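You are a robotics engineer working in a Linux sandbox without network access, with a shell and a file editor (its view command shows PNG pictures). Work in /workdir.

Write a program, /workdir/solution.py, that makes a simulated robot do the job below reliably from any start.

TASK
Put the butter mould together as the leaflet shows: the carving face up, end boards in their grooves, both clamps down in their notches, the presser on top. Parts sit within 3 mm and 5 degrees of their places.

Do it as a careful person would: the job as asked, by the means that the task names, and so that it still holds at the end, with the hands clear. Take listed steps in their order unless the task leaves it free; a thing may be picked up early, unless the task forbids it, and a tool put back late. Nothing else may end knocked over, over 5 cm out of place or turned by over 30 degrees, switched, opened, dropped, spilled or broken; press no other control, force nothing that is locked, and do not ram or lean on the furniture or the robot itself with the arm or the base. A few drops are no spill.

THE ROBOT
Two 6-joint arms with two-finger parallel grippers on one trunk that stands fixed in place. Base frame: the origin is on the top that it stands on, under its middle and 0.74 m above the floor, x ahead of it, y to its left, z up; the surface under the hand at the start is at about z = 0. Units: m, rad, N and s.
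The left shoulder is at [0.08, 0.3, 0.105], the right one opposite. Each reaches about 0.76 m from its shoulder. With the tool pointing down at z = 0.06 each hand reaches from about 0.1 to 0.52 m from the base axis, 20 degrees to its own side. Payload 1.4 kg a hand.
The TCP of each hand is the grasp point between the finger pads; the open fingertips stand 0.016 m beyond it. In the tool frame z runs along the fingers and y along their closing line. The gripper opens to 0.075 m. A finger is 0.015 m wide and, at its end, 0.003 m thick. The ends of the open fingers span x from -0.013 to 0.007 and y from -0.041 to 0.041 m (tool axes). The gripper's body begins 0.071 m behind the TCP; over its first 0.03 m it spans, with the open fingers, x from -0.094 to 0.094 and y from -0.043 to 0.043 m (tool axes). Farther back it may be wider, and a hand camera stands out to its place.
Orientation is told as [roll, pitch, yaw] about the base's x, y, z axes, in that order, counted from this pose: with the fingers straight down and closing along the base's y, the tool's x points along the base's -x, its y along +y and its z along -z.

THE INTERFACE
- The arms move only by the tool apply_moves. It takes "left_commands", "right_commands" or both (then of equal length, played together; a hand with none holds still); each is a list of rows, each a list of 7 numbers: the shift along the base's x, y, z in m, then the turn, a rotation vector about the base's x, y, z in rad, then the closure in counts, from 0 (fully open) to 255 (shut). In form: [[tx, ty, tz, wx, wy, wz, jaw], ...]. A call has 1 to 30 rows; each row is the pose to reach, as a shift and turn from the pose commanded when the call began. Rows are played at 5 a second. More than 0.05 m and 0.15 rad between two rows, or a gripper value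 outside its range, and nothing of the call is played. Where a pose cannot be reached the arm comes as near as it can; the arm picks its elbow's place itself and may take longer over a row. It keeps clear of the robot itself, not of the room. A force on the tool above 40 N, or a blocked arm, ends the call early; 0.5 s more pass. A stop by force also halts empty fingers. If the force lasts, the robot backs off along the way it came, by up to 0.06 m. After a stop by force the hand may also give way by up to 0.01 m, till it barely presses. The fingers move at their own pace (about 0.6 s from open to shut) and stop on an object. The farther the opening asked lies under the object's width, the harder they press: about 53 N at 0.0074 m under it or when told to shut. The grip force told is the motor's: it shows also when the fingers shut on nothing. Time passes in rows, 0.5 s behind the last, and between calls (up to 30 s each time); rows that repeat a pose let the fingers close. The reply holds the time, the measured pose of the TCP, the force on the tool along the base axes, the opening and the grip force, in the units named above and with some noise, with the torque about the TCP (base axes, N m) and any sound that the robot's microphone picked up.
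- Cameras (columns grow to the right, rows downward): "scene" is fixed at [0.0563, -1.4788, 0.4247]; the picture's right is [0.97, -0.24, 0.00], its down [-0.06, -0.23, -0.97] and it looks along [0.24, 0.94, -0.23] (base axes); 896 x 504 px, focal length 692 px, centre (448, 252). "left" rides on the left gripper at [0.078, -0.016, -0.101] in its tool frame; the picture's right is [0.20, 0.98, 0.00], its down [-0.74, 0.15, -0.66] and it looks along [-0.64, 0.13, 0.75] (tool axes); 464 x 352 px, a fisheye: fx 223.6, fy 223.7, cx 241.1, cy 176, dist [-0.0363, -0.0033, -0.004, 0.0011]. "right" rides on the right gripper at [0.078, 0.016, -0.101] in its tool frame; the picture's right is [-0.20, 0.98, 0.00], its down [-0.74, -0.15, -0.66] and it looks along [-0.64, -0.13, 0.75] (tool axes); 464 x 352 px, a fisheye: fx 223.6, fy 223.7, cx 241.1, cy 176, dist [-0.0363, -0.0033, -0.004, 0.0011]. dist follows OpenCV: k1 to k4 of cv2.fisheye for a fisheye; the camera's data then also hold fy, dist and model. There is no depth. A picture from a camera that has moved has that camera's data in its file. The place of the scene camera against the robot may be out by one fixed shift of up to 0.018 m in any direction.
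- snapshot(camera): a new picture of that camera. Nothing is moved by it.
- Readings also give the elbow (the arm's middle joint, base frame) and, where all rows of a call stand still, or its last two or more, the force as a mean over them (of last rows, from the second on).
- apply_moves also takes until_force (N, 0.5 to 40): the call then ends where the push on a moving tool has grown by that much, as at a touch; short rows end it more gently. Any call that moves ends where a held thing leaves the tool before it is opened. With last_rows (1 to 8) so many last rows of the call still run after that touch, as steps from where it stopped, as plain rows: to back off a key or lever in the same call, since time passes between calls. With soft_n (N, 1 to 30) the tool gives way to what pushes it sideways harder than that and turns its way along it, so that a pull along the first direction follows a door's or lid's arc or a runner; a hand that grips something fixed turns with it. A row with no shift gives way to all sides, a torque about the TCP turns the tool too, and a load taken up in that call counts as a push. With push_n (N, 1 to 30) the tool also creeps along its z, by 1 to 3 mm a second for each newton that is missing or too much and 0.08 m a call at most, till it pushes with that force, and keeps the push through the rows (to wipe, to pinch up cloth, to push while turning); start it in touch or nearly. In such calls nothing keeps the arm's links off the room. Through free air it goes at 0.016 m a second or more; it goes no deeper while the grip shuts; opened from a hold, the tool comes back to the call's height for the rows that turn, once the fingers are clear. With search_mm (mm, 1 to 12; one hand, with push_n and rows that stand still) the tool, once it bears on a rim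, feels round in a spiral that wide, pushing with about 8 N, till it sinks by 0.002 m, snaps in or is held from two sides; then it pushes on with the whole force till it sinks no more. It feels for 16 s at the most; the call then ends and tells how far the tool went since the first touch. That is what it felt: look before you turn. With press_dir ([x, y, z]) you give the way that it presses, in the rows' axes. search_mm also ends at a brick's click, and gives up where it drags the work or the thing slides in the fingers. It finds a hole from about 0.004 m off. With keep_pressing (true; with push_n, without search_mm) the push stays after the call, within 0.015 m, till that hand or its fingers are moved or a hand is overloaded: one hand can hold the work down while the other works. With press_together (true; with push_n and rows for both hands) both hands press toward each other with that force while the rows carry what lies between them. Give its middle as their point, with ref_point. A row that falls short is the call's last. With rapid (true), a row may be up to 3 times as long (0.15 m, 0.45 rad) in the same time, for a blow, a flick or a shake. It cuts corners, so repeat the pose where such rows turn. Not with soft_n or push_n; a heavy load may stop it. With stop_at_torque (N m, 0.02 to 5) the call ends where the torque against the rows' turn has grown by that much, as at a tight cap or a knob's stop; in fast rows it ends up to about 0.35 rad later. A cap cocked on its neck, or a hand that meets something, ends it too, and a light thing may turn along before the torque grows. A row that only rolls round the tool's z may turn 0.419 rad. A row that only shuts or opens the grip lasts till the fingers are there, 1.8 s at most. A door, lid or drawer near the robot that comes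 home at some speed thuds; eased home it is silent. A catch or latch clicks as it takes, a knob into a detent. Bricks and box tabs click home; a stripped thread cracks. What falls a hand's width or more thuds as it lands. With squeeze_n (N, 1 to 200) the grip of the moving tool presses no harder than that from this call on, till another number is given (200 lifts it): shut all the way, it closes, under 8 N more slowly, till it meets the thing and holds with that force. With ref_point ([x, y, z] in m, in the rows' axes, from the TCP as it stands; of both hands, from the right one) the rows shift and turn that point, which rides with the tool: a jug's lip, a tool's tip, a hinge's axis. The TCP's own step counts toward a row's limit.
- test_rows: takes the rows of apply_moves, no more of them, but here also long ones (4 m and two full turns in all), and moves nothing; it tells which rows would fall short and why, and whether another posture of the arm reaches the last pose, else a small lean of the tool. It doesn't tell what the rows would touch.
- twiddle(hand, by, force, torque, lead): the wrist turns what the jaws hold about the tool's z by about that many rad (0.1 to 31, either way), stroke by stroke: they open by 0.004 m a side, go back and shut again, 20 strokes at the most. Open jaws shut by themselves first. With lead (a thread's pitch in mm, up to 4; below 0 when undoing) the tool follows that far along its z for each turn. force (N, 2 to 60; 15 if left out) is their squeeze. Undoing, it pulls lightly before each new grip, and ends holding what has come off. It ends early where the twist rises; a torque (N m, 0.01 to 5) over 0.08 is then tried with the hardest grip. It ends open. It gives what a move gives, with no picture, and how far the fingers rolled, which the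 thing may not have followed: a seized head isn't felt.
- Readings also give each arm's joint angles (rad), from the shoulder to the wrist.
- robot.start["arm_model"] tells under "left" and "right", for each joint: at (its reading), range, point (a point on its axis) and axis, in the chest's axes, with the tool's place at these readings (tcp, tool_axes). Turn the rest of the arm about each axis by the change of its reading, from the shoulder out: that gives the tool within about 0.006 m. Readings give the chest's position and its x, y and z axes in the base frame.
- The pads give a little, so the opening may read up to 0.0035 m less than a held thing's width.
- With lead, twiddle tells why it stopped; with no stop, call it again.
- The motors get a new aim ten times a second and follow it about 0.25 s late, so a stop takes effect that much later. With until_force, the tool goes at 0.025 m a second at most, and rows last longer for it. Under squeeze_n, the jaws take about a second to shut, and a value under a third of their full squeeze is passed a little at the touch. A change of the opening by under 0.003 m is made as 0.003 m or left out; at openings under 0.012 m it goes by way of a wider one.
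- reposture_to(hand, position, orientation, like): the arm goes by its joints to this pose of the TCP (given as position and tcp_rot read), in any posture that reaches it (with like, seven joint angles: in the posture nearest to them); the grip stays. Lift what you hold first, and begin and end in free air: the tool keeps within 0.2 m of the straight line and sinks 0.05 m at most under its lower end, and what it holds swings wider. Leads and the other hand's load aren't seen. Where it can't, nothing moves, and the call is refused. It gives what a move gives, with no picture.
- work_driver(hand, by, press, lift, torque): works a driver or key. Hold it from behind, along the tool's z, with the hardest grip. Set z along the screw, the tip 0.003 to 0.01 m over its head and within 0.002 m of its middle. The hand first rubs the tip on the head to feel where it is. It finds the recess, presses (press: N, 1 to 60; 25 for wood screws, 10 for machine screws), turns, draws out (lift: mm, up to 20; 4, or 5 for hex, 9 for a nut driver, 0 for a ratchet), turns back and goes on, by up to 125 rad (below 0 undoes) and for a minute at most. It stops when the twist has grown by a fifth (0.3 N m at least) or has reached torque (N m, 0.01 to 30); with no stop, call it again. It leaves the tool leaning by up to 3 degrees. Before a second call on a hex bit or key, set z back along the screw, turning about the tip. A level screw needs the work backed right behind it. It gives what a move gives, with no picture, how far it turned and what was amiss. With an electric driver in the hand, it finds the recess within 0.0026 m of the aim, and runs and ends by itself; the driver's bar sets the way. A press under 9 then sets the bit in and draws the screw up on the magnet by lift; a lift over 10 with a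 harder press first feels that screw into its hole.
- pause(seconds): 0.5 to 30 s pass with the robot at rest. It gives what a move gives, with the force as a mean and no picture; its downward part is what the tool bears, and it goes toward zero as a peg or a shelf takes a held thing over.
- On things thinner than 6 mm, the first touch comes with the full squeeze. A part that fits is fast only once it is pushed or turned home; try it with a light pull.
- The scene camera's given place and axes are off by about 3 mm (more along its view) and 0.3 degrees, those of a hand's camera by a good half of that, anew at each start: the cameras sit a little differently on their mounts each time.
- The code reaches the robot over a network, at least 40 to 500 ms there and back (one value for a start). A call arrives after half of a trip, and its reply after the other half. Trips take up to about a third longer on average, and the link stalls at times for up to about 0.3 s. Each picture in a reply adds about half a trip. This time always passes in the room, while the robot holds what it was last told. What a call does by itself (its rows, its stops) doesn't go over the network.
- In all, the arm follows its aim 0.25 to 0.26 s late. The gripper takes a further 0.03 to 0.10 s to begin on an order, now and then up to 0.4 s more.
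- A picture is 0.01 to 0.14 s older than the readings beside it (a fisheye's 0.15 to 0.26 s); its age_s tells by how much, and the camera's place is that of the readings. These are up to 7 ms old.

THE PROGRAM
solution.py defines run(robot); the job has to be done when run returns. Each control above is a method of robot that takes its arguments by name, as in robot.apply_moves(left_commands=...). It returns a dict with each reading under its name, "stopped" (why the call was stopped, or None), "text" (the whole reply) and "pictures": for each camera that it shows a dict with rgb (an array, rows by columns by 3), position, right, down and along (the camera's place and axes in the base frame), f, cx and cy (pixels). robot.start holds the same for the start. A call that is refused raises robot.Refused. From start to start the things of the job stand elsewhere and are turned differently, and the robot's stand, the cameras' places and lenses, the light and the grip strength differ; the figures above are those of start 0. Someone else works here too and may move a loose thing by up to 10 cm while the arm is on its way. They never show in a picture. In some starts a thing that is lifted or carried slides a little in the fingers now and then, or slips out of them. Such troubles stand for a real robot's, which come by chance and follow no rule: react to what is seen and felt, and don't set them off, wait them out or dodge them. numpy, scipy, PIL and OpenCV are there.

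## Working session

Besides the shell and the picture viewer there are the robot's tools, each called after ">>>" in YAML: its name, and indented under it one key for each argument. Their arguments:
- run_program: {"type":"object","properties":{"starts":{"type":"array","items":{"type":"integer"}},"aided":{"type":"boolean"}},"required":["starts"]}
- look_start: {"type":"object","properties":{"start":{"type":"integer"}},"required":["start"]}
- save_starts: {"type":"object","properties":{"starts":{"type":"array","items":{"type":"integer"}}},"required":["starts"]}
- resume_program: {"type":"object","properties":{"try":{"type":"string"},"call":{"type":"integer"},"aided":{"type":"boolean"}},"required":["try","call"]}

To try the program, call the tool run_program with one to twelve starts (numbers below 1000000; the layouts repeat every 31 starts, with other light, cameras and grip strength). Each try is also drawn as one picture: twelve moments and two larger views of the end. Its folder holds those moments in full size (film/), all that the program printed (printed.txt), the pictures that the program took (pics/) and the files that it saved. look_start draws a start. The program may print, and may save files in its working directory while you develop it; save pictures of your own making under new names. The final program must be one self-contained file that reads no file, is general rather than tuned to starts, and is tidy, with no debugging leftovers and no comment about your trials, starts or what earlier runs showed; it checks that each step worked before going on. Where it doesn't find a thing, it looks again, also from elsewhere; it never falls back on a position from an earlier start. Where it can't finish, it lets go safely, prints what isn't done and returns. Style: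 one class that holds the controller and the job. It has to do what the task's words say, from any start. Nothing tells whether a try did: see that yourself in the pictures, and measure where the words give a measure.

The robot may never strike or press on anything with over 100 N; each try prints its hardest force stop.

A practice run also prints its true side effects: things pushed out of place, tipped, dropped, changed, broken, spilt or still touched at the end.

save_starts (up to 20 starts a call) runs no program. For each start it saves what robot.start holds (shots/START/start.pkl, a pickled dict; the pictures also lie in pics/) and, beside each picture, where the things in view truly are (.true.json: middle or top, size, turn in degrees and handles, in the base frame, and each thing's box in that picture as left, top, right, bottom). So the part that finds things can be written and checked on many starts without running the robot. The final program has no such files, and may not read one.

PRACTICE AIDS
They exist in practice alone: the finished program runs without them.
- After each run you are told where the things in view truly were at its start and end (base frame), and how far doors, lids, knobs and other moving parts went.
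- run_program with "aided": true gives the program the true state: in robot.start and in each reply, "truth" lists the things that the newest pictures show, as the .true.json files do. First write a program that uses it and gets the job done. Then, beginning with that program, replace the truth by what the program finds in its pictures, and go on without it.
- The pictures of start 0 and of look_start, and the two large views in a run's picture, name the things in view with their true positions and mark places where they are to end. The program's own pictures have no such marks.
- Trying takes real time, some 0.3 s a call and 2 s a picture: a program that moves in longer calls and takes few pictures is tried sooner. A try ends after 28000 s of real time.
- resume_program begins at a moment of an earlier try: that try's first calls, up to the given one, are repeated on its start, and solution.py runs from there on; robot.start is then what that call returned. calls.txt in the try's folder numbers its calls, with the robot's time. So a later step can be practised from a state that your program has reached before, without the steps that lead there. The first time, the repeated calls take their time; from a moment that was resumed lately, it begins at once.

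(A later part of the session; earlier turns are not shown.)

```bash
cd /workdir && cat src/vis.py src/srch.py
```

```text
def project(pic, P):
    """Pixels of points given in a hand camera's frame."""
    r = np.maximum(np.hypot(P[..., 0], P[..., 1]), 1e-9)
    a = np.arctan2(r, P[..., 2])
    a2, k = a * a, pic["dist"]
    s = a * (1 + a2 * (k[0] + a2 * (k[1] + a2 * (k[2] + a2 * k[3])))) / r
    return np.stack([pic["f"] * s * P[..., 0] + pic["cx"], pic["fy"] * s * P[..., 1] + pic["cy"]], -1)


def rays(pic, uv):
    """Unit rays of pixels in a hand camera's frame."""
    x, y = (uv[..., 0] - pic["cx"]) / pic["f"], (uv[..., 1] - pic["cy"]) / pic["fy"]
    d = np.maximum(np.hypot(x, y), 1e-9)
    a, k = d, pic["dist"]
    for _ in range(6):
        a2 = a * a
        a = d / (1 + a2 * (k[0] + a2 * (k[1] + a2 * (k[2] + a2 * k[3]))))
    s = np.sin(a) / d
    return np.stack([x * s, y * s, np.cos(a)], -1)


def camera_pose(pic):
    return pose(pic["position"], Rotation.from_matrix(np.array([pic["right"], pic["down"], pic["along"]]).T).as_rotvec())


def freedom(shift, turn, frame=np.eye(4)):
    """Columns of one-sigma twists: shifts along and turns (degrees) about the axes of a frame."""
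    R, p = frame[:3, :3], frame[:3, 3]
    cols = [np.r_[R[:, a], 0, 0, 0] * s for a, s in enumerate(shift) if s]
    cols += [np.r_[np.cross(p, R[:, a]), R[:, a]] * np.radians(s) for a, s in enumerate(turn) if s]
    return np.array(cols).reshape(-1, 6).T


def warmth(colour):
    """How much redder than blue colours are: most for wood, least for the trays."""
    return np.log((colour[..., 0].clip(0) + 6) / (colour[..., 2].clip(0) + 6))


def view_mask(pic, mount, width):
    """Pixels that show the room and not the fingers or the rim of the lens."""
    h, w = pic["rgb"].shape[:2]
    mask = np.zeros((h, w), np.uint8)
    cv2.circle(mask, (round(pic["cx"]), round(pic["cy"])), 228, 1, -1)
    mask[256:], mask[:2], mask[:, :2], mask[:, -2:] = 0, 0, 0, 0
    fingers = np.zeros((h, w), np.uint8)
    corners = np.array([(8, 0, 18), (8, 5, 18), (-9, 0, 18), (-9, 5, 18), (8, 0, -75), (8, 29, -75), (8, 29, -52), (-65, 0, -55), (-65, 8, -55)]) / 1000
    t = np.linspace(0, 1, 5)[:, None, None, None]
    hull = (corners[:, None] * t + corners[None] * (1 - t)).reshape(-1, 3)
    for s in (1, -1):
        uv = project(pic, apply(inv(mount), (hull + (0, width / 2, 0)) * (1, s, 1)))
        cv2.fillConvexPoly(fingers, cv2.convexHull(np.round(uv).astype(np.int32)), 1)
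    core = cv2.erode(fingers, np.ones((1, 29), np.uint8))
    smooth = cv2.blur(pic["rgb"].astype(np.float32), (3, 3))
    warm, light = warmth(smooth), smooth.sum(-1)
    plain = (core & mask) > 0
    other = (warm > np.median(warm[plain]) + 0.35) | (light > 2 * np.median(light[plain]))
    return cv2.erode(mask & ~(core | fingers & ~other), np.ones((3, 3), np.uint8))


def cast(bodies, poses, directions):
    """Depth and index of the body that each camera ray meets first (-1 for none)."""
    depth, which = np.full(len(directions), np.inf), np.full(len(directions), -1)
    for i, (body, T) in enumerate(zip(bodies, poses)):
        hit = first_hit(inv(T)[:3, 3], directions @ T[:3, :3], SHAPES[body["kind"]].boxes)
        which[hit < depth] = i
        depth = np.minimum(depth, hit)
    return depth, which


def seen_edges(view, bodies, poses):
    """The pieces of edge that the camera should see, with their pixels and normals."""
    pic, mask = view["pic"], view["mask"]
    used = [i for i, b in enumerate(bodies) if not b.get("hides")]
    owner = np.concatenate([np.full(len(SHAPES[bodies[i]["kind"]].mid), i) for i in used])
    index = np.concatenate([np.arange(len(SHAPES[bodies[i]["kind"]].mid)) for i in used])
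    mid = np.concatenate([apply(poses[i], SHAPES[bodies[i]["kind"]].mid) for i in used])
    half = np.concatenate([SHAPES[bodies[i]["kind"]].half @ poses[i][:3, :3].T for i in used])
    P = mid[:, None] + half[:, None] * np.linspace(-1, 1, 5)[:, None]
    uv = project(pic, P)
    along = uv[:, -1] - uv[:, 0]
    length = np.linalg.norm(along, axis=1)
    px = np.clip(np.round(uv).astype(int), 0, np.array(mask.shape[::-1]) - 1)
    keep = np.flatnonzero(mask[px[..., 1], px[..., 0]].all(1) & (length > 1.2))
    ends = P[keep][:, ::2].reshape(-1, 3)
    far = np.linalg.norm(ends, axis=1)
    clear = cast(bodies, poses, ends / far[:, None])[0] > far - 0.0007
    keep = keep[clear.reshape(-1, 3).all(1)]
    normal = along[keep, ::-1] * (1, -1) / length[keep, None]
    uv = uv[keep]
    beside = uv[:, 2, None] + normal[:, None] * np.array([-2.5, 2.5])[:, None]
    tones = np.array([SHAPES[b["kind"]].tone for b in bodies] + [0.0])
    tone = tones[cast(bodies, poses, rays(pic, beside.reshape(-1, 2)))[1]].reshape(-1, 2)
    gap = uv[None, :, 2] - uv[:, None, 2]
    across = np.abs((gap * normal[:, None]).sum(-1))
    crowd = (across < 2.2) & ((normal @ normal.T) ** 2 > 0.9) & (norm(gap) < 0.7 * length[keep] + 2)
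    mid, half = mid[keep], half[keep]
    line = np.linalg.norm(np.cross(mid[None] - mid[:, None], half[:, None]), axis=-1) < 4e-4 * np.linalg.norm(half, axis=1)[:, None]
    return dict(owner=owner[keep], index=index[keep], P=mid, uv=uv, normal=normal, step=np.sign(tone[:, 1] - tone[:, 0]),
                weight=np.minimum(length[keep] / 6, 1) * np.where((crowd & ~line).any(1), 0.25, 1.0))


def edge_peaks(view, edges, reach, count=5):
    """For each piece of edge, the offsets (pixels) and strengths of the sharpest steps across it."""
    n = len(edges["uv"])
    d = np.arange(-reach - 4, reach + 4.1, 0.5)
    at = (edges["uv"][:, :, None] + edges["normal"][:, None, None] * d[:, None]).astype(np.float32).reshape(n * 5, -1, 2)
    colour = cv2.remap(view["image"], at, None, cv2.INTER_CUBIC).reshape(n, 5, -1, 3).mean(1)
    valid = cv2.remap(view["mask"], at, None, cv2.INTER_NEAREST).reshape(n, 5, -1).all(1)[:, 8:-8]
    slope = colour[:, 3:] - colour[:, :-3]
    slope = (slope[:, 1:] + slope[:, :-1]) / 2
    size = np.linalg.norm(slope, axis=-1)
    here, before, after = size[:, 6:-6], size[:, 5:-7], size[:, 7:-5]
    level = np.linalg.norm(colour[:, 8:-8], axis=-1) + 40
    sharp = np.maximum(here - np.minimum(size[:, :-12], size[:, 12:]), 0) / level
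    strength = sharp ** 2 / (sharp ** 2 + 0.035 ** 2)
    warm = warmth(colour)
    rise = (warm[:, 12:-4] - warm[:, 4:-12]) * edges["step"][:, None]
    strength *= np.where(edges["step"][:, None] != 0, np.clip(rise / 0.2, 0.1, 1), 0.6)
    strength *= (here > before) & (here >= after) & valid
    offset = d[8:-8] + 0.25 * (after - before) / np.maximum(2 * here - before - after, 1e-6)
    best = np.argsort(-strength, 1)[:, :count]
    strength = np.take_along_axis(strength, best, 1)
    return np.where(strength > 0, np.take_along_axis(offset, best, 1), 0), strength


def fit(view, bodies, free=np.zeros((6, 0)), tries=80, rivals=4):
    """Fits the camera's pose and those of the bodies to the edges in a picture.

    view["C"] and each body's "T" are first guesses; free and each body's "free" hold their one-sigma twists.
    A body that is "held" has its pose in the camera's frame, the others in the room's; one that "hides" is not fitted.
    """
    frees = [free] + [b.get("free", np.zeros((6, 0))) for b in bodies]
    first = np.cumsum([0] + [f.shape[1] for f in frees])
    size = first[-1]
    rng = np.random.default_rng(0)

    def place(u):
        moves = [twist(f @ u[a:b]) for f, a, b in zip(frees, first, first[1:])]
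        C = view["C"] @ moves[0]
        own = [b["T"] @ m for b, m in zip(bodies, moves[1:])]
        return C, own, [T if b.get("held") else inv(C) @ T for b, T in zip(bodies, own)]

    def slopes(edges, poses):
        P, J = edges["P"], np.zeros((len(edges["P"]), size))
        g = np.stack([((project(view["pic"], P + e) - edges["uv"][:, 2]) * edges["normal"]).sum(1) for e in np.eye(3) * 1e-5], 1) / 1e-5
        for i, (b, T) in enumerate(zip(bodies, poses)):
            m = edges["owner"] == i
            own = g[m] @ T[:3, :3]
            J[m, first[i + 1]:first[i + 2]] = np.hstack([own, np.cross(apply(inv(T), P[m]), own)]) @ frees[i + 1]
            if not b.get("held"):
                J[m, :first[1]] = -np.hstack([g[m], np.cross(P[m], g[m])]) @ frees[0]
        return J

    def descend(u, reach, scatter, widths):
        """Fits from u and from starts scattered about it; returns all fits, their scores and what they rest on."""
        poses = place(u)[2]
        edges = seen_edges(view, bodies, poses)
        if len(edges["P"]) < 5:
            return None
        J = slopes(edges, poses)
        spread = np.percentile(norm(J), 85)
        if reach is None:
            reach, widths = np.clip(2.5 * spread, 6, 36), np.geomspace(np.clip(spread / 2, 2, 6), 1.2, 7)
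        else:
            scatter = min(1.0, scatter / spread)
        offset, strength = edge_peaks(view, edges, round(reach), 6 if reach > 10 else 3)
        U = u + scatter * rng.normal(size=(tries if scatter else 1, size))
        U[0] = u
        for s in widths:
            near = strength * np.exp(-0.5 * ((offset - ((U - u) @ J.T)[..., None]) / s) ** 2)
            total = near.sum(-1) + 1e-12
            w = edges["weight"] * total / (total + 0.25) / max(s, 0.7) ** 2
            H = (J.T * w[:, None]) @ J + np.eye(size)
            U = np.linalg.solve(H, ((w * ((near * offset).sum(-1) / total + J @ u)) @ J)[..., None])[..., 0]
        near = (strength * np.exp(-0.5 * ((offset - ((U - u) @ J.T)[..., None]) / 0.9) ** 2)).max(-1)
        score = (edges["weight"] * (np.log1p(near / 0.25) - 0.6)).sum(1) - 0.5 * (U ** 2).sum(1)
        order = np.argsort(-score)
        return dict(U=U[order], u=U[order[0]], score=score[order[0]], near=near[order[0]], H=H[order[0]], edges=edges, J=J)

    coarse = descend(np.zeros(size), None, 1.0, None)
    if coarse is None:
        return None
    starts, fits = [], []
    for u in coarse["U"]:
        if len(starts) < rivals and all(np.percentile(np.abs(coarse["J"] @ (u - v)), 90) > 2.5 for v in starts):
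            starts.append(u)
            found = descend(u, 10, 4, np.geomspace(2.5, 0.9, 6))
            fits.append(found and descend(found["u"], 4, 0, (1.2, 0.9, 0.7)))
    best = max(filter(None, fits), key=lambda found: found["score"], default=None)
    for _ in range(2):
        best = best and descend(best["u"], 4, 0, (0.7, 0.6, 0.6))
    if best is None:
        return None
    edges = best["edges"]
    cover = np.bincount(edges["owner"], edges["weight"], len(bodies))
    hits = np.bincount(edges["owner"], edges["weight"] * np.minimum(best["near"] / 0.4, 1), len(bodies))
    C, own, _ = place(best["u"])
    return dict(best, C=C, T=own, cover=cover, match=hits / np.maximum(cover, 1e-6), cov=inv(best["H"]))


def clues(view, bodies):
    """What a picture shows beyond some known bodies: maps of the parts' and boards' colours, and of edges by their direction."""
    pic, mask, C = view["pic"], view["mask"] > 0, view["C"]
    h, w = mask.shape
    directions = rays(pic, np.stack(np.meshgrid(np.arange(0.5, w, 2), np.arange(0.5, h, 2)), -1))
    poses = [b["T"] if b.get("held") else inv(C) @ b["T"] for b in bodies]
    tones = np.array([SHAPES[b["kind"]].tone for b in bodies] + [0.0])
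    known = tones[cast(bodies, poses, directions.reshape(-1, 3))[1]].reshape(directions.shape[:2])
    down = directions @ C[:3, :3].T
    ground = C[:2, 3] - down[..., :2] * C[2, 3] / np.minimum(down[..., 2:], -1e-3)
    known, ground = known.repeat(2, 0).repeat(2, 1), ground.repeat(2, 0).repeat(2, 1)
    table = mask & (np.abs(ground - (0.3, 0)) < (0.33, 0.8)).all(-1)
    smooth = cv2.GaussianBlur(view["image"], (0, 0), 0.8)
    warm, red, light = warmth(smooth), warmth(smooth[..., [0, 1, 1]]), np.log(smooth.sum(-1) + 10)
    bare = table & (light > np.percentile(light[table], 60))
    warm, red, light = (shade - np.median(shade[bare]) for shade in (warm, red, light))
    wood = np.clip((warm - 0.25 + np.clip(-0.4 * light - 0.3, 0, 0.25)) / 0.1, -1, 1)
    dark = np.clip(np.min([(red - 0.05) / 0.04, (1.75 * red - 0.75 * warm - 0.04) / 0.04, (-light - 0.25) / 0.15], 0), -1, 1)
    grey = np.where(np.maximum(wood, dark) > 0, 0, np.clip((-warm - 0.15) / 0.1, -1, 1))
    fresh = np.ones((h, w), np.float32)
    if bodies:
        lines = seen_edges(view, [dict(b, hides=False) for b in bodies], poses)["uv"]
        cv2.polylines(fresh, np.round(lines[:, 2:3] + 1.4 * (lines[:, ::4] - lines[:, 2:3])).astype(np.int32), False, 0.3, 3)
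    slope = np.stack(np.gradient(smooth, axis=(1, 0)), -1) / (norm(smooth) + 40)[..., None, None]
    edges = []
    for angle in np.arange(8) * np.pi / 8:
        along = np.array([np.cos(angle), np.sin(angle)])
        stroke = cv2.line(np.zeros((7, 7), np.float32), *(np.round(3 + s * along).astype(int).tolist() for s in (-3, 3)), 1)
        step = norm(cv2.filter2D(slope @ (along[::-1] * (1, -1)), -1, stroke / stroke.sum()))
        step = np.maximum(step - 1.5 * cv2.filter2D(norm(slope @ along), -1, stroke / stroke.sum()), 0)
        ridge = step > 0.6 * cv2.dilate(step, np.ones((5, 5), np.uint8))
        edges.append((fresh * ridge * step ** 2 / (step ** 2 + 0.012 ** 2)).astype(np.float32))
    blurred = [[(cv2.GaussianBlur(cv2.dilate(e, np.ones((k, k), np.uint8)), (0, 0), 0.5 * k) - 0.35) * mask for e in edges] for k in (5, 3, 1)]
    most = np.where(known > 0, 0.05, 1)
    colour = dict(wood=np.minimum(wood, most) * mask, dark=np.minimum(dark, most) * mask, grey=np.where(known < 0, -1, grey) * mask)
    return dict(edges=np.array(blurred), mask=view["mask"] * (fresh == 1), colour=colour, ground=ground, table=table)


def tint(view, clue, shape, T):
    """How much of a shape's own colour shows at points within it, for poses T in the camera's frame: from -1 to 1."""
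    u, v = np.round(project(view["pic"], apply(T, shape.core))).astype(int).clip(0, np.array(view["mask"].shape[::-1]) - 1).T
    return clue["colour"][shape.colour][v, u]


def likeness(view, clue, shape, T, level):
    """How well a shape at poses T in the camera's frame fits the clues, in pixels of edge."""
    pic = view["pic"]
    eye = -(T[:, None, :3, 3] @ T[:, :3, :3])[:, 0] - shape.middle
    area = np.abs(eye) @ (shape.size.prod() / shape.size) * pic["f"] ** 2 / norm(eye) ** 3
    which, piece = np.nonzero(shape.shown[(eye @ SPHERE.T).argmax(1)])
    uv = project(pic, apply(T, shape.long_mid)[which, piece])
    run = project(pic, apply(T, shape.long_mid + shape.long_half)[which, piece]) - uv
    u, v = np.round(uv).astype(int).clip(0, np.array(view["mask"].shape[::-1]) - 1).T
    direction = np.round(np.arctan2(run[:, 1], run[:, 0]) * 8 / np.pi).astype(int) % 8
    lines = np.bincount(which, 2 * norm(run) * clue["edges"][level, direction, v, u], len(T))
    return lines + np.sqrt(area) * 6 * np.minimum(tint(view, clue, shape, T), 0.2).mean(0)


def search(view, clue, kind, spot, rng, count=40000):
    """The likeliest poses of a thing near a spot, the best first; a part may lie on any of its faces, or lean."""
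    shape, C, loose = SHAPES[kind], view["C"], kind not in LANDMARKS
    near = clue["table"] & (norm(clue["ground"] - spot) < 0.3) & (clue["colour"][shape.colour] > -0.5)
    if not near.any():
        return []
    v, u = np.nonzero(near)
    chance = np.maximum(clue["colour"][shape.colour][near], 0.15)
    down = rays(view["pic"], np.c_[u, v][rng.choice(len(u), count, p=chance / chance.sum())]) @ C[:3, :3].T
    T = flat(0, 0, 0, rng.uniform(0, 2 * np.pi, count))
    support = np.zeros(count)
    if loose:
        support = rng.choice((0, 0.008, 0.022, 0.04, 0.08), count, p=(0.3, 0.35, 0.2, 0.1, 0.05))
        lean = rng.uniform(-0.8, 0.8, count) * (rng.random(count) < 0.4)
        chance = np.abs(CUBE[:, 2, :3]) @ (1 / shape.size) * np.where(CUBE[:, 2, 2] > 0.5, 2, 1)
        T = T @ pose(turn=lean[:, None] * np.eye(3)[rng.integers(2, size=count)]) @ CUBE[rng.choice(len(CUBE), count, p=chance / chance.sum())]
    height = support + np.abs(T[:, 2, :3]) @ shape.size / 2
    T[:, :3, 3] = C[:3, 3] + down * ((height - C[2, 3]) / down[:, 2])[:, None]
    T, origin = inv(C) @ T, pose(-shape.middle)
    score = np.concatenate([likeness(view, clue, shape, some @ origin, 0) for some in np.array_split(T, 10)])
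    sway = (0.003, 0.003, 0.003, 0.04, 0.04, 0.04) if loose else (0.004, 0.004, 0.002, 0.012, 0.012, 0.03)
    for keep, level, size in ((400, 0, 2.0), (300, 0, 1.4), (200, 1, 1.0), (150, 1, 0.7), (100, 2, 0.5), (100, 2, 0.35), (100, 2, 0.25)):
        steps = size * rng.normal(size=(keep, 30, 6)) * sway * (rng.random((keep, 30, 6)) < 0.6)
        steps[:, 0] = 0
        tried = T[np.argsort(-score)[:keep], None] @ twist(steps)
        rise = C[2] @ tried
        low = rise[..., 3] - np.abs(rise[..., :3]) @ shape.size / 2
        score = likeness(view, clue, shape, tried.reshape(-1, 4, 4) @ origin, level).reshape(keep, -1)
        score -= 5000 * np.maximum(np.maximum(-low - 0.015, low - (0.095 if loose else 0.015)), 0)
        T, score = tried[np.arange(keep), score.argmax(1)], score.max(1)
    found, corners = [], shape.corners - shape.middle
    for i in np.argsort(-score):
        distinct = all(norm(apply(T[i], corners)[:, None] - apply(F, corners)).min(1).max() > 0.012 for F in found)
        if score[i] > max(20, 0.6 * score.max()) and distinct:
            found.append(T[i])
    found = [C @ F for F in found[:4]]
    if not loose:
        found = [flat(*(F[:3, 3] + (F - C)[:3, 3] * (shape.middle[2] - F[2, 3]) / (F - C)[2, 3]), yaw_of(F)) for F in found]
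    return [F @ origin for F in found]
```

```bash
cd /workdir && cat src/ctl.py
```

```text
class ButterMould:
    """The controller of both arms and the job itself. A step that goes wrong raises RuntimeError."""

    def __init__(self, robot):
        self.robot = robot
        self.rng = np.random.default_rng(0)
        self.arms = {}
        for hand in SIGN:
            q, lens = read_joints(robot.start, hand), robot.start["pictures"][hand]
            self.arms[hand] = SimpleNamespace(
                q=q, goal=q, aim=forward(hand, q)[-1], astray=True, bias=np.zeros(6), jaw=0, width=robot.start[hand + "_width"],
                lens=lens, mount=inv(forward(hand, q)[-1]) @ camera_pose(lens), errors=np.zeros(len(ARM_ERRORS)), fix=np.eye(4),
                held=None, grip=None, grasp=None, anchor=None)
        self.sightings, self.stations, self.doubt = [], np.zeros((0, 3)), np.diag(np.tile(ARM_ERRORS, 2) ** 2)
        self.things, self.lookouts, self.scenery = [], [], (np.eye(4), FAR_HALF)
        for kind, holders in LANDMARKS.items():
            mark = self.add(kind)
            for part, place in holders:
                self.add(part, mark, place)
        self.add("presser")
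        self.add("plate")
        self.base, self.base_spot = self.all("base")[0], None
        self.task = (self.base, None)

    # ---- the things on the table

    def add(self, kind, home=None, place=None):
        """Lists a thing. Its home is the landmark that it rests on, and its place there is known if it stands in a holder or seat."""
        self.things.append(SimpleNamespace(number=len(self.things), kind=kind, T=np.eye(4) if place is None else place, home=home, place=place,
                                           seen=False, lost=home is None, station=None, touched=True, sought=0, failures=0, tried=[]))
        return self.things[-1]

    def all(self, kind):
        return [t for t in self.things if t.kind == kind]

    def firm_on(self, mark):
        """The parts that stand in a landmark's holders or seats."""
        return [t for t in self.things if t.home is mark and t.place is not None]

    def holder(self, thing):
        """The hand that holds a thing, if any."""
        return next((hand for hand, arm in self.arms.items() if arm.held is thing), None)

    def move(self, mark, T):
        """Takes a landmark, and all that rests on it, to be elsewhere."""
        shift = T @ inv(mark.T)
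        for t in self.things:
            if t is mark or t.home is mark:
                t.T = shift @ t.T

    def lose(self, thing):
        thing.lost, thing.touched, thing.home, thing.place = True, True, None, None

    def rest(self, thing, T):
        """Notes where a part is seen, on which landmark, and whether it sits in a seat."""
        thing.T, thing.seen, thing.lost = T, True, False
        if thing.place is not None and apart(T, thing.home.T @ thing.place, SHAPES[thing.kind].corners) < 0.004:
            return
        middle = apply(T, [SHAPES[thing.kind].middle]) * (1, 1, 0) + (0, 0, 0.004)
        marks = [m for m in self.things if m.kind in LANDMARKS and m.seen and box_gaps(middle, m.T, SHAPES[m.kind].boxes) < 0]
        thing.home, thing.place = next(iter(marks), None), None
        for seat in np.concatenate(STEPS[thing.kind]):
            if thing.home is self.base and apart(T, self.base.T @ seat, SHAPES[thing.kind].corners) < 0.004:
                thing.place = seat

    # ---- the arms' true geometry

    def tool(self, hand, q=None):
        """The true pose of the tool for joint readings (the latest ones if none are given)."""
        arm = self.arms[hand]
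        q = arm.q if q is None else q
        return arm.fix @ footing(hand, arm.errors) @ forward(hand, q + skew(q, arm.errors))[-1]

    def solve(self, hand, T):
        """The joint readings at which the tool is truly at T."""
        arm = self.arms[hand]
        q = true = joints(hand, inv(arm.fix @ footing(hand, arm.errors)) @ T)
        for _ in range(3):
            q = true - skew(q, arm.errors)
        return q

    def mount(self, hand):
        """The camera's true pose in the tool frame."""
        return self.arms[hand].mount @ twist(self.arms[hand].errors[16:])

    def in_hand(self, hand):
        """The pose of the held part in the tool frame."""
        return self.mount(hand) @ self.arms[hand].grasp

    def carry(self):
        """Brings the poses of held parts up to date."""
        for hand, arm in self.arms.items():
            if arm.held is not None:
                arm.held.T = self.tool(hand) @ self.in_hand(hand)

    def misfits(self, hand, sightings, errors, stations):
        """Twists from the camera poses that were seen to those that arm errors and landmark stations predict."""
        q, seen, at = (np.array([getattr(s, key) for s in sightings]) for key in ("q", "camera", "station"))
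        errors, stations = errors[..., None, :], stations[..., at, :]
        camera = footing(hand, errors) @ forward(hand, q + skew(q, errors))[-1] @ self.arms[hand].mount @ twist(errors[..., 16:])
        return untwist(inv(flat(stations[..., 0], stations[..., 1], 0, stations[..., 2]) @ seen) @ camera)

    def slopes(self, hand, sightings):
        """The misfits of one arm's sightings, and their derivatives by all arm errors and stations."""
        errors, n, step = self.arms[hand].errors, len(ARM_ERRORS), 1e-5
        by_arm = self.misfits(hand, sightings, errors + step * np.eye(n + 1, n, -1), self.stations)
        by_station = self.misfits(hand, sightings, errors, self.stations + step * np.eye(3)[:, None])
        J = np.zeros((len(sightings), 6, 2 * n + self.stations.size))
        first = n * list(SIGN).index(hand)
        J[:, :, first:first + n] = np.moveaxis(by_arm[1:] - by_arm[0], 0, -1) / step
        for i, s in enumerate(sightings):
            J[i, :, 2 * n + 3 * s.station:][:, :3] = (by_station[:, i] - by_arm[0, i]).T / step
        return by_arm[0], J

    def calibrate(self):
        """Fits the errors of both arms and the stations of the landmarks to all sightings."""
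        n, before = len(ARM_ERRORS), self.stations.copy()
        for turn in range(3):
            H = np.diag(np.r_[np.tile(ARM_ERRORS, 2) ** -2.0, np.ones(self.stations.size)])
            g = H @ np.concatenate([arm.errors for arm in self.arms.values()] + [np.zeros(self.stations.size)])
            for hand in SIGN:
                own = [s for s in self.sightings if s.hand == hand]
                if own:
                    misfit, J = self.slopes(hand, own)
                    weight = np.array([s.weight for s in own])
                    misfit, J = (weight @ misfit[..., None])[..., 0], weight @ J
                    trust = 1 / np.sqrt(1 + norm(misfit) ** 2 / 16)
                    if turn == 0 and own[-1] is self.sightings[-1]:
                        trust[-1] = 1
                    misfit, J = (misfit * trust[:, None]).ravel(), (J * trust[:, None, None]).reshape(-1, len(g))
                    H, g = H + J.T @ J, g + J.T @ misfit
            self.doubt = inv(H)
            step = -self.doubt @ g
            for k, arm in enumerate(self.arms.values()):
                arm.errors = arm.errors + step[k * n:(k + 1) * n]
            self.stations = self.stations + step[2 * n:].reshape(-1, 3)
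        for mark in self.things:
            if mark.station is not None:
                (x0, y0, yaw0), (x, y, yaw) = before[mark.station], self.stations[mark.station]
                self.move(mark, flat(x, y, 0, yaw) @ inv(flat(x0, y0, 0, yaw0)) @ mark.T)

    # ---- moving

    def note(self, reply):
        """Takes the readings from a reply, and notices a part that has left the fingers."""
        for hand, arm in self.arms.items():
            arm.q, arm.width = read_joints(reply, hand), reply[hand + "_width"]
        self.carry()
        for hand, arm in self.arms.items():
            if arm.held is not None and arm.width < arm.grip.width - 0.007:
                thing, arm.held = arm.held, None
                thing.T = flat(*thing.T[:2, 3], 0, yaw_of(thing.T))
                self.lose(thing)
                raise RuntimeError(f"the {thing.kind} slipped out of the {hand} hand")

    def take_over(self, hand):
        """Commands an arm to where it is believed to be commanded, so that its commanded pose is known."""
        arm = self.arms[hand]
        angles = Rotation.from_matrix((arm.aim @ TOOL_DOWN)[:3, :3]).as_euler("xyz")
        arm.astray = False
        self.note(self.robot.reposture_to(hand=hand, position=arm.aim[:3, 3].tolist(), orientation=angles.tolist()))

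    def play(self, hand, way, opening=None):
        """Sends the arm through joint readings, adding rows where a step would be too long."""
        arm = self.arms[hand]
        if opening is not None:
            arm.jaw = float(np.clip(255 * (1 - opening / FULL_OPEN), 0, 255))
        way, poses = np.array(way) + arm.bias, []
        for q0, q1 in zip([joints(hand, arm.aim), *way], way):
            fine = forward(hand, np.linspace(q0, q1, 9))[-1]
            pace = max(norm(np.diff(fine[:, :3, 3], axis=0)).max() / 0.035, norm(untwist(inv(fine[:-1]) @ fine[1:])[:, 3:]).max() / 0.125)
            poses += list(forward(hand, np.linspace(q0, q1, int(8 * pace) + 2)[1:])[-1])
        poses = np.array(poses)
        while len(poses):
            turns = untwist(poses[:30] @ inv(arm.aim))[:, 3:]
            count = int(np.argmax(np.r_[norm(turns) > 1.7, True]))
            rows = np.c_[poses[:count, :3, 3] - arm.aim[:3, 3], turns[:count], [arm.jaw] * count]
            reply = self.robot.apply_moves(**{hand + "_commands": rows.tolist()})
            arm.aim, poses = poses[count - 1], poses[count:]
            arm.astray |= any("out of reach" in key for key in reply)
            if reply["stopped"]:
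                arm.aim, arm.bias, arm.astray = forward(hand, read_joints(reply, hand))[-1], np.zeros(6), True
            arm.goal = joints(hand, arm.aim) - arm.bias
            self.note(reply)
            if reply["stopped"]:
                raise RuntimeError(f"the {hand} arm was stopped: {reply['stopped']}")

    def line(self, hand, T, step=0.01):
        """Joint readings on the straight way from the tool's goal to T."""
        A = self.tool(hand, self.arms[hand].goal)
        return list(self.solve(hand, between(A, T, int(apart(A, T, 0.06 * np.eye(3)) / step) + 1)))

    @staticmethod
    def shake(q, count=10, first=2.2, last=0.6):
        """A tremble about joint readings, or along a way of them, which frees the joints from their friction."""
        return list(q + (np.linspace(first, last, count) * (-1) ** np.arange(count))[:, None] * FRICTION)

    def off(self, hand, T):
        """How far the underside of the held part, or else a fingertip, is from where it would be with the tool at T."""
        held = self.arms[hand].held
        points = [(0, y, FINGERTIP) for y in (-0.02, 0.02)] if held is None else apply(self.in_hand(hand), SHAPES[held.kind].corners[::2])
        return apart(self.tool(hand), T, points)

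    def settle(self, hand, T, within, rounds):
        """Brings the tool to T in free air, learning by how much the arm has to be sent beyond it."""
        arm = self.arms[hand]
        way, q = self.line(hand, T), self.solve(hand, T)
        for _ in range(rounds):
            self.play(hand, way + self.shake(q) + [q, q])
            arm.bias, way = np.clip(arm.bias + 0.5 * (q - arm.q), -0.03, 0.03), []
            if self.off(hand, T) < within:
                break

    # ---- keeping clear

    def balls(self, hand, q):
        """Centres and radii of balls that cover a hand and what it holds, and, as the last ten, its arm."""
        arm = self.arms[hand]
        centres, radii = hand_balls(hand, arm.width)
        if arm.held is not None:
            skin = apply(self.in_hand(hand), SHAPES[arm.held.kind].skin)
            centres, radii = np.r_[centres, skin], np.r_[radii, np.zeros(len(skin))]
        frames = [arm.fix @ footing(hand, arm.errors) @ F for F in forward(hand, q + skew(q, arm.errors))]
        links = [np.linspace(frames[k][..., :3, 3], frames[k + 1][..., :3, 3], 5, axis=-2) for k in (1, 2)]
        return np.concatenate([apply(frames[-1], centres)] + links, -2), np.r_[radii, [0.048] * 10]

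    def room(self, centres, radii, without=None, floor=0.0):
        """The clearance, up to 5 cm, of sets of balls from the table and from all that stands on it."""
        things = [(t.T, SHAPES[t.kind].boxes) for t in self.things if t.seen and t is not without and not self.holder(t)]
        radii = np.broadcast_to(radii, centres.shape[:-1])
        gap = np.minimum(centres[..., 2] - radii - floor, 0.05)
        for T, boxes in [(np.eye(4), box[None]) for box in FIXTURES] + [self.scenery] + things:
            bounds = np.stack([boxes[..., 0].min(0), boxes[..., 1].max(0)], -1)[None]
            near = box_gaps(centres, T, bounds) - radii < gap
            gap[near] = np.minimum(gap[near], box_gaps(centres[near], T, boxes) - radii[near])
        return gap.min(-1)

    def gaps(self, hand, q):
        """The clearance of an arm on its travels, at each of some joint readings."""
        centres, radii = self.balls(hand, q)
        others, sizes = self.balls(OTHER[hand], self.arms[OTHER[hand]].q)
        between_arms = (cdist(centres.reshape(-1, 3), others) - sizes).min(1).reshape(len(q), -1) - radii
        return np.minimum(self.room(centres[:, :-10], radii[:-10], floor=TRAVEL_HEIGHT - 0.045), between_arms.min(1))

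    def ascent(self, hand, q):
        """Joint readings on the way straight up from q to travelling height; the tool leans where the arm runs out of reach."""
        T = raised(self.tool(hand, q), np.arange(0, 0.2, 0.015))[:, None]
        leans = np.linspace(0, 0.9, 31)
        leaned = pose(turn=np.outer(leans, (np.sin(q[0]), -np.cos(q[0]), 0))) @ T
        leaned[..., :3, 3] = T[..., :3, 3]
        ways = self.solve(hand, leaned)
        way = ways[np.arange(len(ways)), np.argmax(np.minimum(margin(ways), 0.03) - 0.01 * leans, 1)]
        way[0] = q
        centres, radii = self.balls(hand, way)
        lowest = (centres[..., 2] - radii)[:, :-10].min(1)
        return list(way[:np.argmax(np.minimum(lowest, TRAVEL_HEIGHT)) + 1])

    def route(self, hand, start, goal):
        """Waypoints, if any are needed, of a clear way between two sets of joint readings."""
        levers = np.array([0.35, 0.35, 0.3, 0.25, 0.2, 0.12])
        nodes, known = np.array([start, goal]), {}
        ends = self.gaps(hand, nodes)

        def clear(i, j):
            if (i, j) not in known:
                q = np.linspace(nodes[i], nodes[j], int(norm((nodes[i] - nodes[j]) * levers) / 0.015) + 2)
                asked = np.minimum(0.03, (ends[:, None] - 0.003 + 0.15 * norm((q - nodes[:2, None]) * levers)).min(0))
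                known[i, j] = (self.gaps(hand, q) >= asked).all()
            return known[i, j]

        if clear(0, 1):
            return []
        for spread in (0.12, 0.25, 0.5):
            t = self.rng.uniform(-0.3, 1.3, (500, 1)).clip(0, 1)
            q = start * (1 - t) + goal * t + spread * self.rng.normal(size=(500, 6)) * (0.4, 1, 1, 1, 0.4, 0.2)
            q = q[margin(q) > 0.05]
            nodes, known = np.r_[nodes[:2], q[self.gaps(hand, q) > 0.035][:100] if len(q) else q], {}
            length = norm((nodes[:, None] - nodes) * levers)
            total = length[0, 2:, None] + length[2:, 2:] + length[2:, 1]
            for i, j in np.transpose(np.unravel_index(np.argsort(total, None), total.shape)) + 2:
                if len(known) < 300 and clear(0, i) and clear(j, 1) and clear(i, j):
                    return [nodes[i], nodes[j]]
        raise RuntimeError(f"there is no clear way for the {hand} arm")

    def travel(self, hand, goal):
        """Lifts a hand to travelling height and takes it to joint readings up there."""
        arm = self.arms[hand]
        rise = self.ascent(hand, arm.goal)
        if arm.astray:
            self.play(hand, rise)
            self.take_over(hand)
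            rise = rise[-1:]
        way = [*rise, rise[-1], *self.route(hand, rise[-1], goal), goal, goal]
        arm.bias = np.zeros(6)
        self.play(hand, way)

    def park(self, hand):
        """Draws a hand back, high and to its own side."""
        rest = np.array([0.6 * SIGN[hand], -0.5, 1.9, 1.1, np.pi / 2, 0.0])
        if np.abs(self.arms[hand].goal - rest).max() > 0.01:
            self.travel(hand, rest)

    def approach(self, hand, thing, target):
        """Brings the tool down to the pose that target() gives, looking at a thing from high up and again from there."""
        for turn in range(4):
            way = self.ascent(hand, self.solve(hand, target()))[::-1]
            if turn and self.off(hand, self.tool(hand, way[0])) < 0.03:
                self.play(hand, way + way[-1:])
                return self.look(hand, thing)
            self.travel(hand, way[0])
            self.look(hand, thing)
        raise RuntimeError(f"the {hand} hand does not get over the {thing.kind}")
```

```bash
cd /workdir && cat src/see.py
```

```text
    # ---- seeing

    def snap(self, hand):
        """A picture of a hand's camera, with what is needed to measure in it."""
        arm = self.arms[hand]
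        pic = self.robot.snapshot(camera=hand)["pictures"][hand]
        C, mask = self.tool(hand) @ self.mount(hand), view_mask(pic, self.mount(hand), arm.width)
        centres, radii = hand_balls(OTHER[hand], self.arms[OTHER[hand]].width)
        for P, radius in zip(apply(inv(C) @ self.tool(OTHER[hand]), centres), radii + 0.007):
            if P[2] > 0.03:
                cv2.circle(mask, np.round(project(pic, P)).astype(int).tolist(), round(pic["f"] * radius / norm(P)), 0, -1)
        return dict(hand=hand, pic=pic, image=pic["rgb"].astype(np.float32), mask=mask, C=C)

    def screens(self, view, without=()):
        """The things that are known, as bodies that hide others in a picture."""
        arm = self.arms[view["hand"]]
        return [dict(kind=t.kind, T=arm.grasp if t is arm.held else t.T, held=t is arm.held, hides=True)
                for t in self.things if t.seen and not t.lost and t not in without]

    def camera_freedom(self, hand, C, mark, T):
        """One-sigma twists by which a camera may be off against a landmark at T."""
        spread = np.diag(np.r_[[0.001] * 3, [0.004] * 3] ** 2)
        if len(self.stations):
            x, y, yaw = self.stations[mark.station or 0]
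            J = self.slopes(hand, [SimpleNamespace(q=self.arms[hand].q, camera=inv(flat(x, y, 0, yaw)) @ C, station=mark.station or 0)])[1][0]
            J[:, 2 * len(ARM_ERRORS):] *= mark.station is not None
            spread += J @ self.doubt @ J.T
        else:
            spread += np.diag(np.r_[[0.015] * 3, [0.05] * 3] ** 2)
        if mark.touched:
            moved = freedom(*FLAT, inv(C) @ T)
            spread += moved @ moved.T
        return np.linalg.cholesky(spread)

    def fit_camera(self, view, mark, T, parts):
        """Fits the camera to a landmark at T and to parts that stand firm on it."""
        hand = view["hand"]
        C = inv(self.arms[hand].fix) @ self.tool(hand) @ self.mount(hand)
        free = self.camera_freedom(hand, C, mark, T)
        slack = freedom(*(IN_SEAT if mark is self.base else IN_HOLDER))
        bodies = [dict(kind=mark.kind, T=T)] + [dict(kind=t.kind, T=T @ t.place, free=slack) for t in parts]
        result = fit(dict(view, C=C), bodies + self.screens(view, [mark] + self.firm_on(mark)), free)
        self.saw(view, bodies, result, "camera")
        return result and dict(result, spread=free @ result["cov"][:6, :6] @ free.T)

    def locate(self, view, mark):
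        """Places the camera against a landmark and calibrates by that; True if it matched, None if too little of it shows."""
        hand, arm, parts, odd = view["hand"], self.arms[view["hand"]], self.firm_on(mark), []
        while True:
            result = self.fit_camera(view, mark, mark.T, parts)
            if result is None:
                return None
            match, cover = result["match"][:len(parts) + 1], result["cover"][:len(parts) + 1]
            worst = np.argmin(np.where(cover > 8, match, 1))
            if worst == 0 or match[worst] > 0.6 or cover[worst] <= 8:
                break
            odd.append(parts.pop(worst - 1))
        if cover.sum() < 20 or match @ cover < 0.73 * cover.sum():
            return False if cover.sum() > 30 else None
        for t, T in zip(parts, result["T"][1:]):
            t.T, t.seen = T, True
        if mark.touched or norm(result["u"][:6]) > 5:
            mark.station, mark.touched = len(self.stations), False
            self.stations = np.r_[self.stations, [(*mark.T[:2, 3], yaw_of(mark.T))]]
        floor = freedom([0.0003] * 3, [0.1] * 3, inv(self.mount(hand)))
        seen, weight = inv(mark.T) @ result["C"], inv(np.linalg.cholesky(4 * result["spread"] + floor @ floor.T))
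        self.sightings.append(SimpleNamespace(hand=hand, q=arm.q, camera=seen, station=mark.station, weight=weight))
        self.calibrate()
        view["C"] = mark.T @ seen
        arm.fix = view["C"] @ inv(self.tool(hand) @ self.mount(hand)) @ arm.fix
        self.carry()
        for t in odd:
            if not (mark is self.base and LOCKS.get(t.kind) in [part.kind for part in parts]):
                self.check(view, t)
        return True

    def refit(self, view, thing, T, slacks, frame=np.eye(4), spin=0.0):
        """Fits one part, starting from T; a wider slack counts only where it fits clearly better."""
        best = SimpleNamespace(T=T, match=0.0, cover=0.0, score=-np.inf, slack=None)
        for slack in slacks:
            body = dict(kind=thing.kind, T=T, free=np.c_[freedom(*slack, frame), freedom((0, 0, 0), (0, 0, spin))])
            result = fit(view, [body] + self.screens(view, [thing]), tries=150, rivals=5)
            self.saw(view, [body], result, "part")
            if result and (best.slack is None or (result["score"] > best.score + 2.5 and result["match"][0] > np.clip(best.match + 0.15, 0.72, 0.85))):
                best = SimpleNamespace(T=result["T"][0], match=result["match"][0], cover=result["cover"][0], score=result["score"], slack=slack)
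        return best

    def check(self, view, thing):
        """Measures a standing part; True if it matched. One that should show well and does not is lost."""
        found = self.refit(view, thing, thing.T, (AT_REST, LOOSE))
        evidence = found.cover / (1 if thing.place is None else 1.7)
        if found.match > 0.7 and (found.cover if found.slack is AT_REST else evidence) > 6:
            self.rest(thing, self.face_up(view, thing, found.T))
            return True
        if found.match < 0.5 and evidence > 15:
            self.lose(thing)
        return False

    def face_up(self, view, thing, T):
        """The pose of a part, turned over if it is the plate and the face that shows belies it."""
        if thing.kind != "plate":
            return T
        shape, P = SHAPES["plate"], inv(view["C"]) @ T
        eye = inv(P)[:3, 3] - shape.middle
        if abs(eye[2]) < 0.5 * norm(eye):
            return T
        x, y = np.meshgrid(np.linspace(0.032, 0.048, 12), np.linspace(-0.009, 0.009, 12))
        spreads = []
        for end in (1, -1):
            uv = project(view["pic"], apply(P, np.stack([end * x, y, np.full(x.shape, shape.size[2] * (eye[2] > 0))], -1))).astype(np.float32)
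            if cv2.remap(view["mask"], uv, None, cv2.INTER_NEAREST).all():
                light = np.log(cv2.remap(view["image"], uv, None, cv2.INTER_LINEAR).sum(-1) + 10)
                spreads.append((light - light.mean(1, keepdims=True)).std())
        self.trace(f"  carving {np.round(spreads, 3)} eye {eye}")
        if spreads and (np.mean(spreads) > 0.035) != (eye[2] > 0):
            return T @ pose(2 * shape.middle, (np.pi, 0, 0))
        return T

    def check_grasp(self, view):
        """Measures where the held part sits in the fingers, in which it may have slid."""
        hand, arm = view["hand"], self.arms[view["hand"]]
        pads = inv(self.mount(hand) @ arm.anchor) @ pose((0, 0, FINGERTIP - arm.grip.depth / 2))
        found = self.refit(view, arm.held, view["C"] @ arm.anchor, (IN_HAND, SLID), pads, PARTS[arm.held.kind].spin)
        if found.match > 0.6:
            arm.grasp = inv(view["C"]) @ found.T
        if found.slack is SLID:
            self.trace(f"  slid {untwist(inv(arm.anchor) @ arm.grasp) * np.r_[[1000] * 3, [57.3] * 3]}")
            arm.anchor = arm.grasp
        self.carry()

    def look(self, hand, thing):
        """Measures a thing, and what the hand holds, in a new picture."""
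        arm, view = self.arms[hand], self.snap(hand)
        if arm.held is not None:
            self.check_grasp(view)
        if self.holder(thing) == OTHER[hand]:
            found = self.refit(view, thing, thing.T, (AT_REST, LOOSE))
            if found.match < 0.7:
                raise RuntimeError(f"the {thing.kind} is not seen in the other hand")
            arm.fix = thing.T @ inv(found.T) @ arm.fix
        elif thing is not arm.held:
            mark = thing if thing.kind in LANDMARKS else thing.home
            located = mark is not None and self.locate(view, mark)
            if thing.lost or not (located if thing is mark else self.check(view, thing)):
                if thing.place is None or located or thing.failures:
                    self.lose(thing)
                else:
                    self.lose(mark)
                raise RuntimeError(f"the {thing.kind} is not where it was")

    # ---- finding things

    def viewpoint(self, hand, spot):
        """Joint readings, high over the table and unlike earlier ones, from which the camera sees the land around a spot best."""
        arm = self.arms[hand]
        land = np.array([(*(spot + step), 0) for step in product(np.linspace(-0.2, 0.2, 7), repeat=2) if np.hypot(*step) < 0.22])
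        q = self.rng.uniform((-1.4, -0.8, 0.9, 0.3, 0.6, -1.9), (1.4, 0.9, 2.6, 1.35, 2.54, 1.9), (60000, 6))
        T = self.tool(hand, q)
        C = T @ self.mount(hand)
        fit_for = (T[:, 2, 3] > 0.2) & (np.abs(T[:, 0, 3] - 0.25) < 0.12) & (C[:, 2, 2] < -0.2)
        q, C = q[fit_for], C[fit_for]
        mask = view_mask(arm.lens, self.mount(hand), arm.width)
        local = apply(inv(C), land)
        uv = np.round(project(arm.lens, local)).astype(int).clip(0, np.array(mask.shape[::-1]) - 1)
        grain = norm(local) ** 2 / C[:, 2, 3, None] / arm.lens["f"]
        score = (mask[uv[..., 1], uv[..., 0]] * np.minimum(1, 0.0015 / grain)).mean(1) - 0.02 * np.abs(q - arm.q).max(1)
        for earlier in self.lookouts[-8:]:
            score -= 0.2 * np.exp(-(norm(C[:, :3, 3] - earlier[:3]) / 0.1) ** 2 - (norm(spot - earlier[3:]) / 0.1) ** 2)
        best = np.argsort(-score)[:100]
        best = best[np.argmax(np.minimum(self.gaps(hand, q[best]), 0.035))]
        self.lookouts.append(np.r_[C[best, :3, 3], spot])
        return q[best]

    def discover_landmark(self, view, clue, mark, spot):
        """Looks for a lost landmark in a picture, with the parts in its holders or seats."""
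        turns = flat(0, 0, 0, np.radians((0, 180) if mark is self.base else (0, 90, 180, 270)))
        guesses = [T @ turn for T in search(view, clue, mark.kind, spot, self.rng) for turn in turns] + [mark.T] * mark.seen
        parts, best, chosen = self.firm_on(mark), 25.0, None
        for T in guesses:
            result = self.fit_camera(view, mark, T, parts)
            if result and result["match"][0] > (0.55 if parts else 0.75) and result["score"] > max(best, 0.25 * result["cover"].sum()):
                shown = (result["match"] > 0.7) & (result["cover"] > 8)
                self.trace(f"  {mark.kind}? {result['match'][:len(parts) + 1]} {result['cover'][:len(parts) + 1]} score {result['score']:.0f}")
                if shown[1:].sum() >= len(parts) / 2 and tint(view, clue, SHAPES[mark.kind], inv(result["C"]) @ T).mean() > 0.1:
                    best, chosen = result["score"], T
        if chosen is not None:
            self.move(mark, chosen)
            if self.locate(view, mark):
                if mark.kind == "tray" and not mark.seen:
                    self.scenery = (mark.T, BESIDE_TRAY)
                mark.seen, mark.lost = True, False

    def discover_part(self, view, clue, thing, spot):
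        """Looks for a lost part in a picture; the longer it has been sought, the less clearly it has to show."""
        shape, strict = SHAPES[thing.kind], max(1 - 0.1 * thing.sought, 0.5)
        flips = pose(shape.middle) @ pose(turn=np.pi * np.eye(4, 3, -1)) @ pose(-shape.middle)
        guesses = [T @ flip for T in search(view, clue, thing.kind, spot, self.rng) for flip in flips[:4 if thing.kind == "side" else 1]]
        fits = [self.refit(dict(view, mask=clue["mask"]), thing, T, [LOOSE]) for T in guesses + [thing.T] * thing.seen]
        for found in sorted(fits, key=lambda found: -found.score):
            colour = tint(view, clue, shape, inv(view["C"]) @ found.T).mean()
            room = self.room(apply(found.T, shape.skin), 0.0, thing)
            doubt = 3 * max(norm(found.T[:2, 3] - self.last_spot(thing)) - 0.2, 0) + 0.4 * (colour < 0.15)
            needed = (strict + doubt) * max(10, 0.45 * found.cover)
            self.trace(f"  {thing.kind}? match {found.match:.2f} cover {found.cover:.0f} score {found.score:.0f} colour {colour:.2f} room {room * 1000:.0f}")
            if found.match > 0.75 and found.score > needed and colour > -0.1 and -0.01 < room < 0.02:
                turned = thing.kind in ("end", "plate") and found.T[2, 2] < 0
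                thing.sought = 0
                return self.rest(thing, self.face_up(view, thing, found.T @ flips[int(turned)]))
        thing.sought += thing.seen

    def last_spot(self, thing):
        """Where a thing was last seen; a part that was never seen is expected on the tray."""
        return (thing if thing.seen else self.all("tray")[0]).T[:2, 3]

    def missing(self):
        """The lost things that the job needs."""
        return [t for t in self.things if t.lost and (t.kind in PARTS or self.firm_on(t))]

    def survey(self, spot):
        """Looks at the table around a spot from high up."""
        hand = "left" if spot[1] > 0.05 else "right"
        self.park(OTHER[hand])
        if self.arms[hand].held is None:
            self.arms[hand].jaw = 0
        self.travel(hand, self.viewpoint(hand, np.array(spot)))
        self.study(self.snap(hand), spot)

    def study(self, view, spot):
        """Checks what is known around a spot in a picture, and seeks what is missing."""
        distance = {t.number: norm(t.T[:2, 3] - spot) for t in self.things}
        near = [t for t in self.things if t.seen and not t.lost and not self.holder(t) and distance[t.number] < 0.3]
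        for mark in sorted((t for t in near if t.kind in LANDMARKS), key=lambda t: -distance[t.number]):
            if self.locate(view, mark) is False and distance[mark.number] < 0.15:
                self.lose(mark)
        for thing in near:
            if thing.kind not in LANDMARKS and thing.place is None and distance[thing.number] < 0.2:
                self.check(view, thing)
        for kind in (*LANDMARKS, "presser", "side", "plate", "clamp", "end"):
            for thing in self.missing():
                if thing.kind == kind and (kind in LANDMARKS or thing.seen or self.all("tray")[0].seen):
                    discover = self.discover_landmark if kind in LANDMARKS else self.discover_part
                    discover(view, clues(view, self.screens(view)), thing, spot)
                    self.trace(f"{'no' if thing.lost else 'FOUND'} {thing.kind} {untwist(thing.T) * np.r_[[1000] * 3, [57.3] * 3]}")

    def find(self):
        """Seeks the missing things, first where they were last seen, then all over the table, again from other viewpoints."""
        for spread in (0.0, 0.04, 0.08):
            for thing in self.missing():
                for aside in (0.0, 0.05):
                    if thing.lost and (thing.seen or thing.kind not in LANDMARKS and self.all("tray")[0].seen):
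                        self.survey(self.last_spot(thing) + aside * self.rng.normal(size=2))
            for spot in OUTLOOKS:
                if self.missing():
                    self.survey(spot + spread * self.rng.normal(size=2))
        for thing in self.missing():
            print(f"The {thing.kind} is not found.")
            thing.failures += PATIENCE // 2

    def saw(self, view, bodies, result, what):
        pass

    def trace(self, text, hand=None, T=None):
        pass
```

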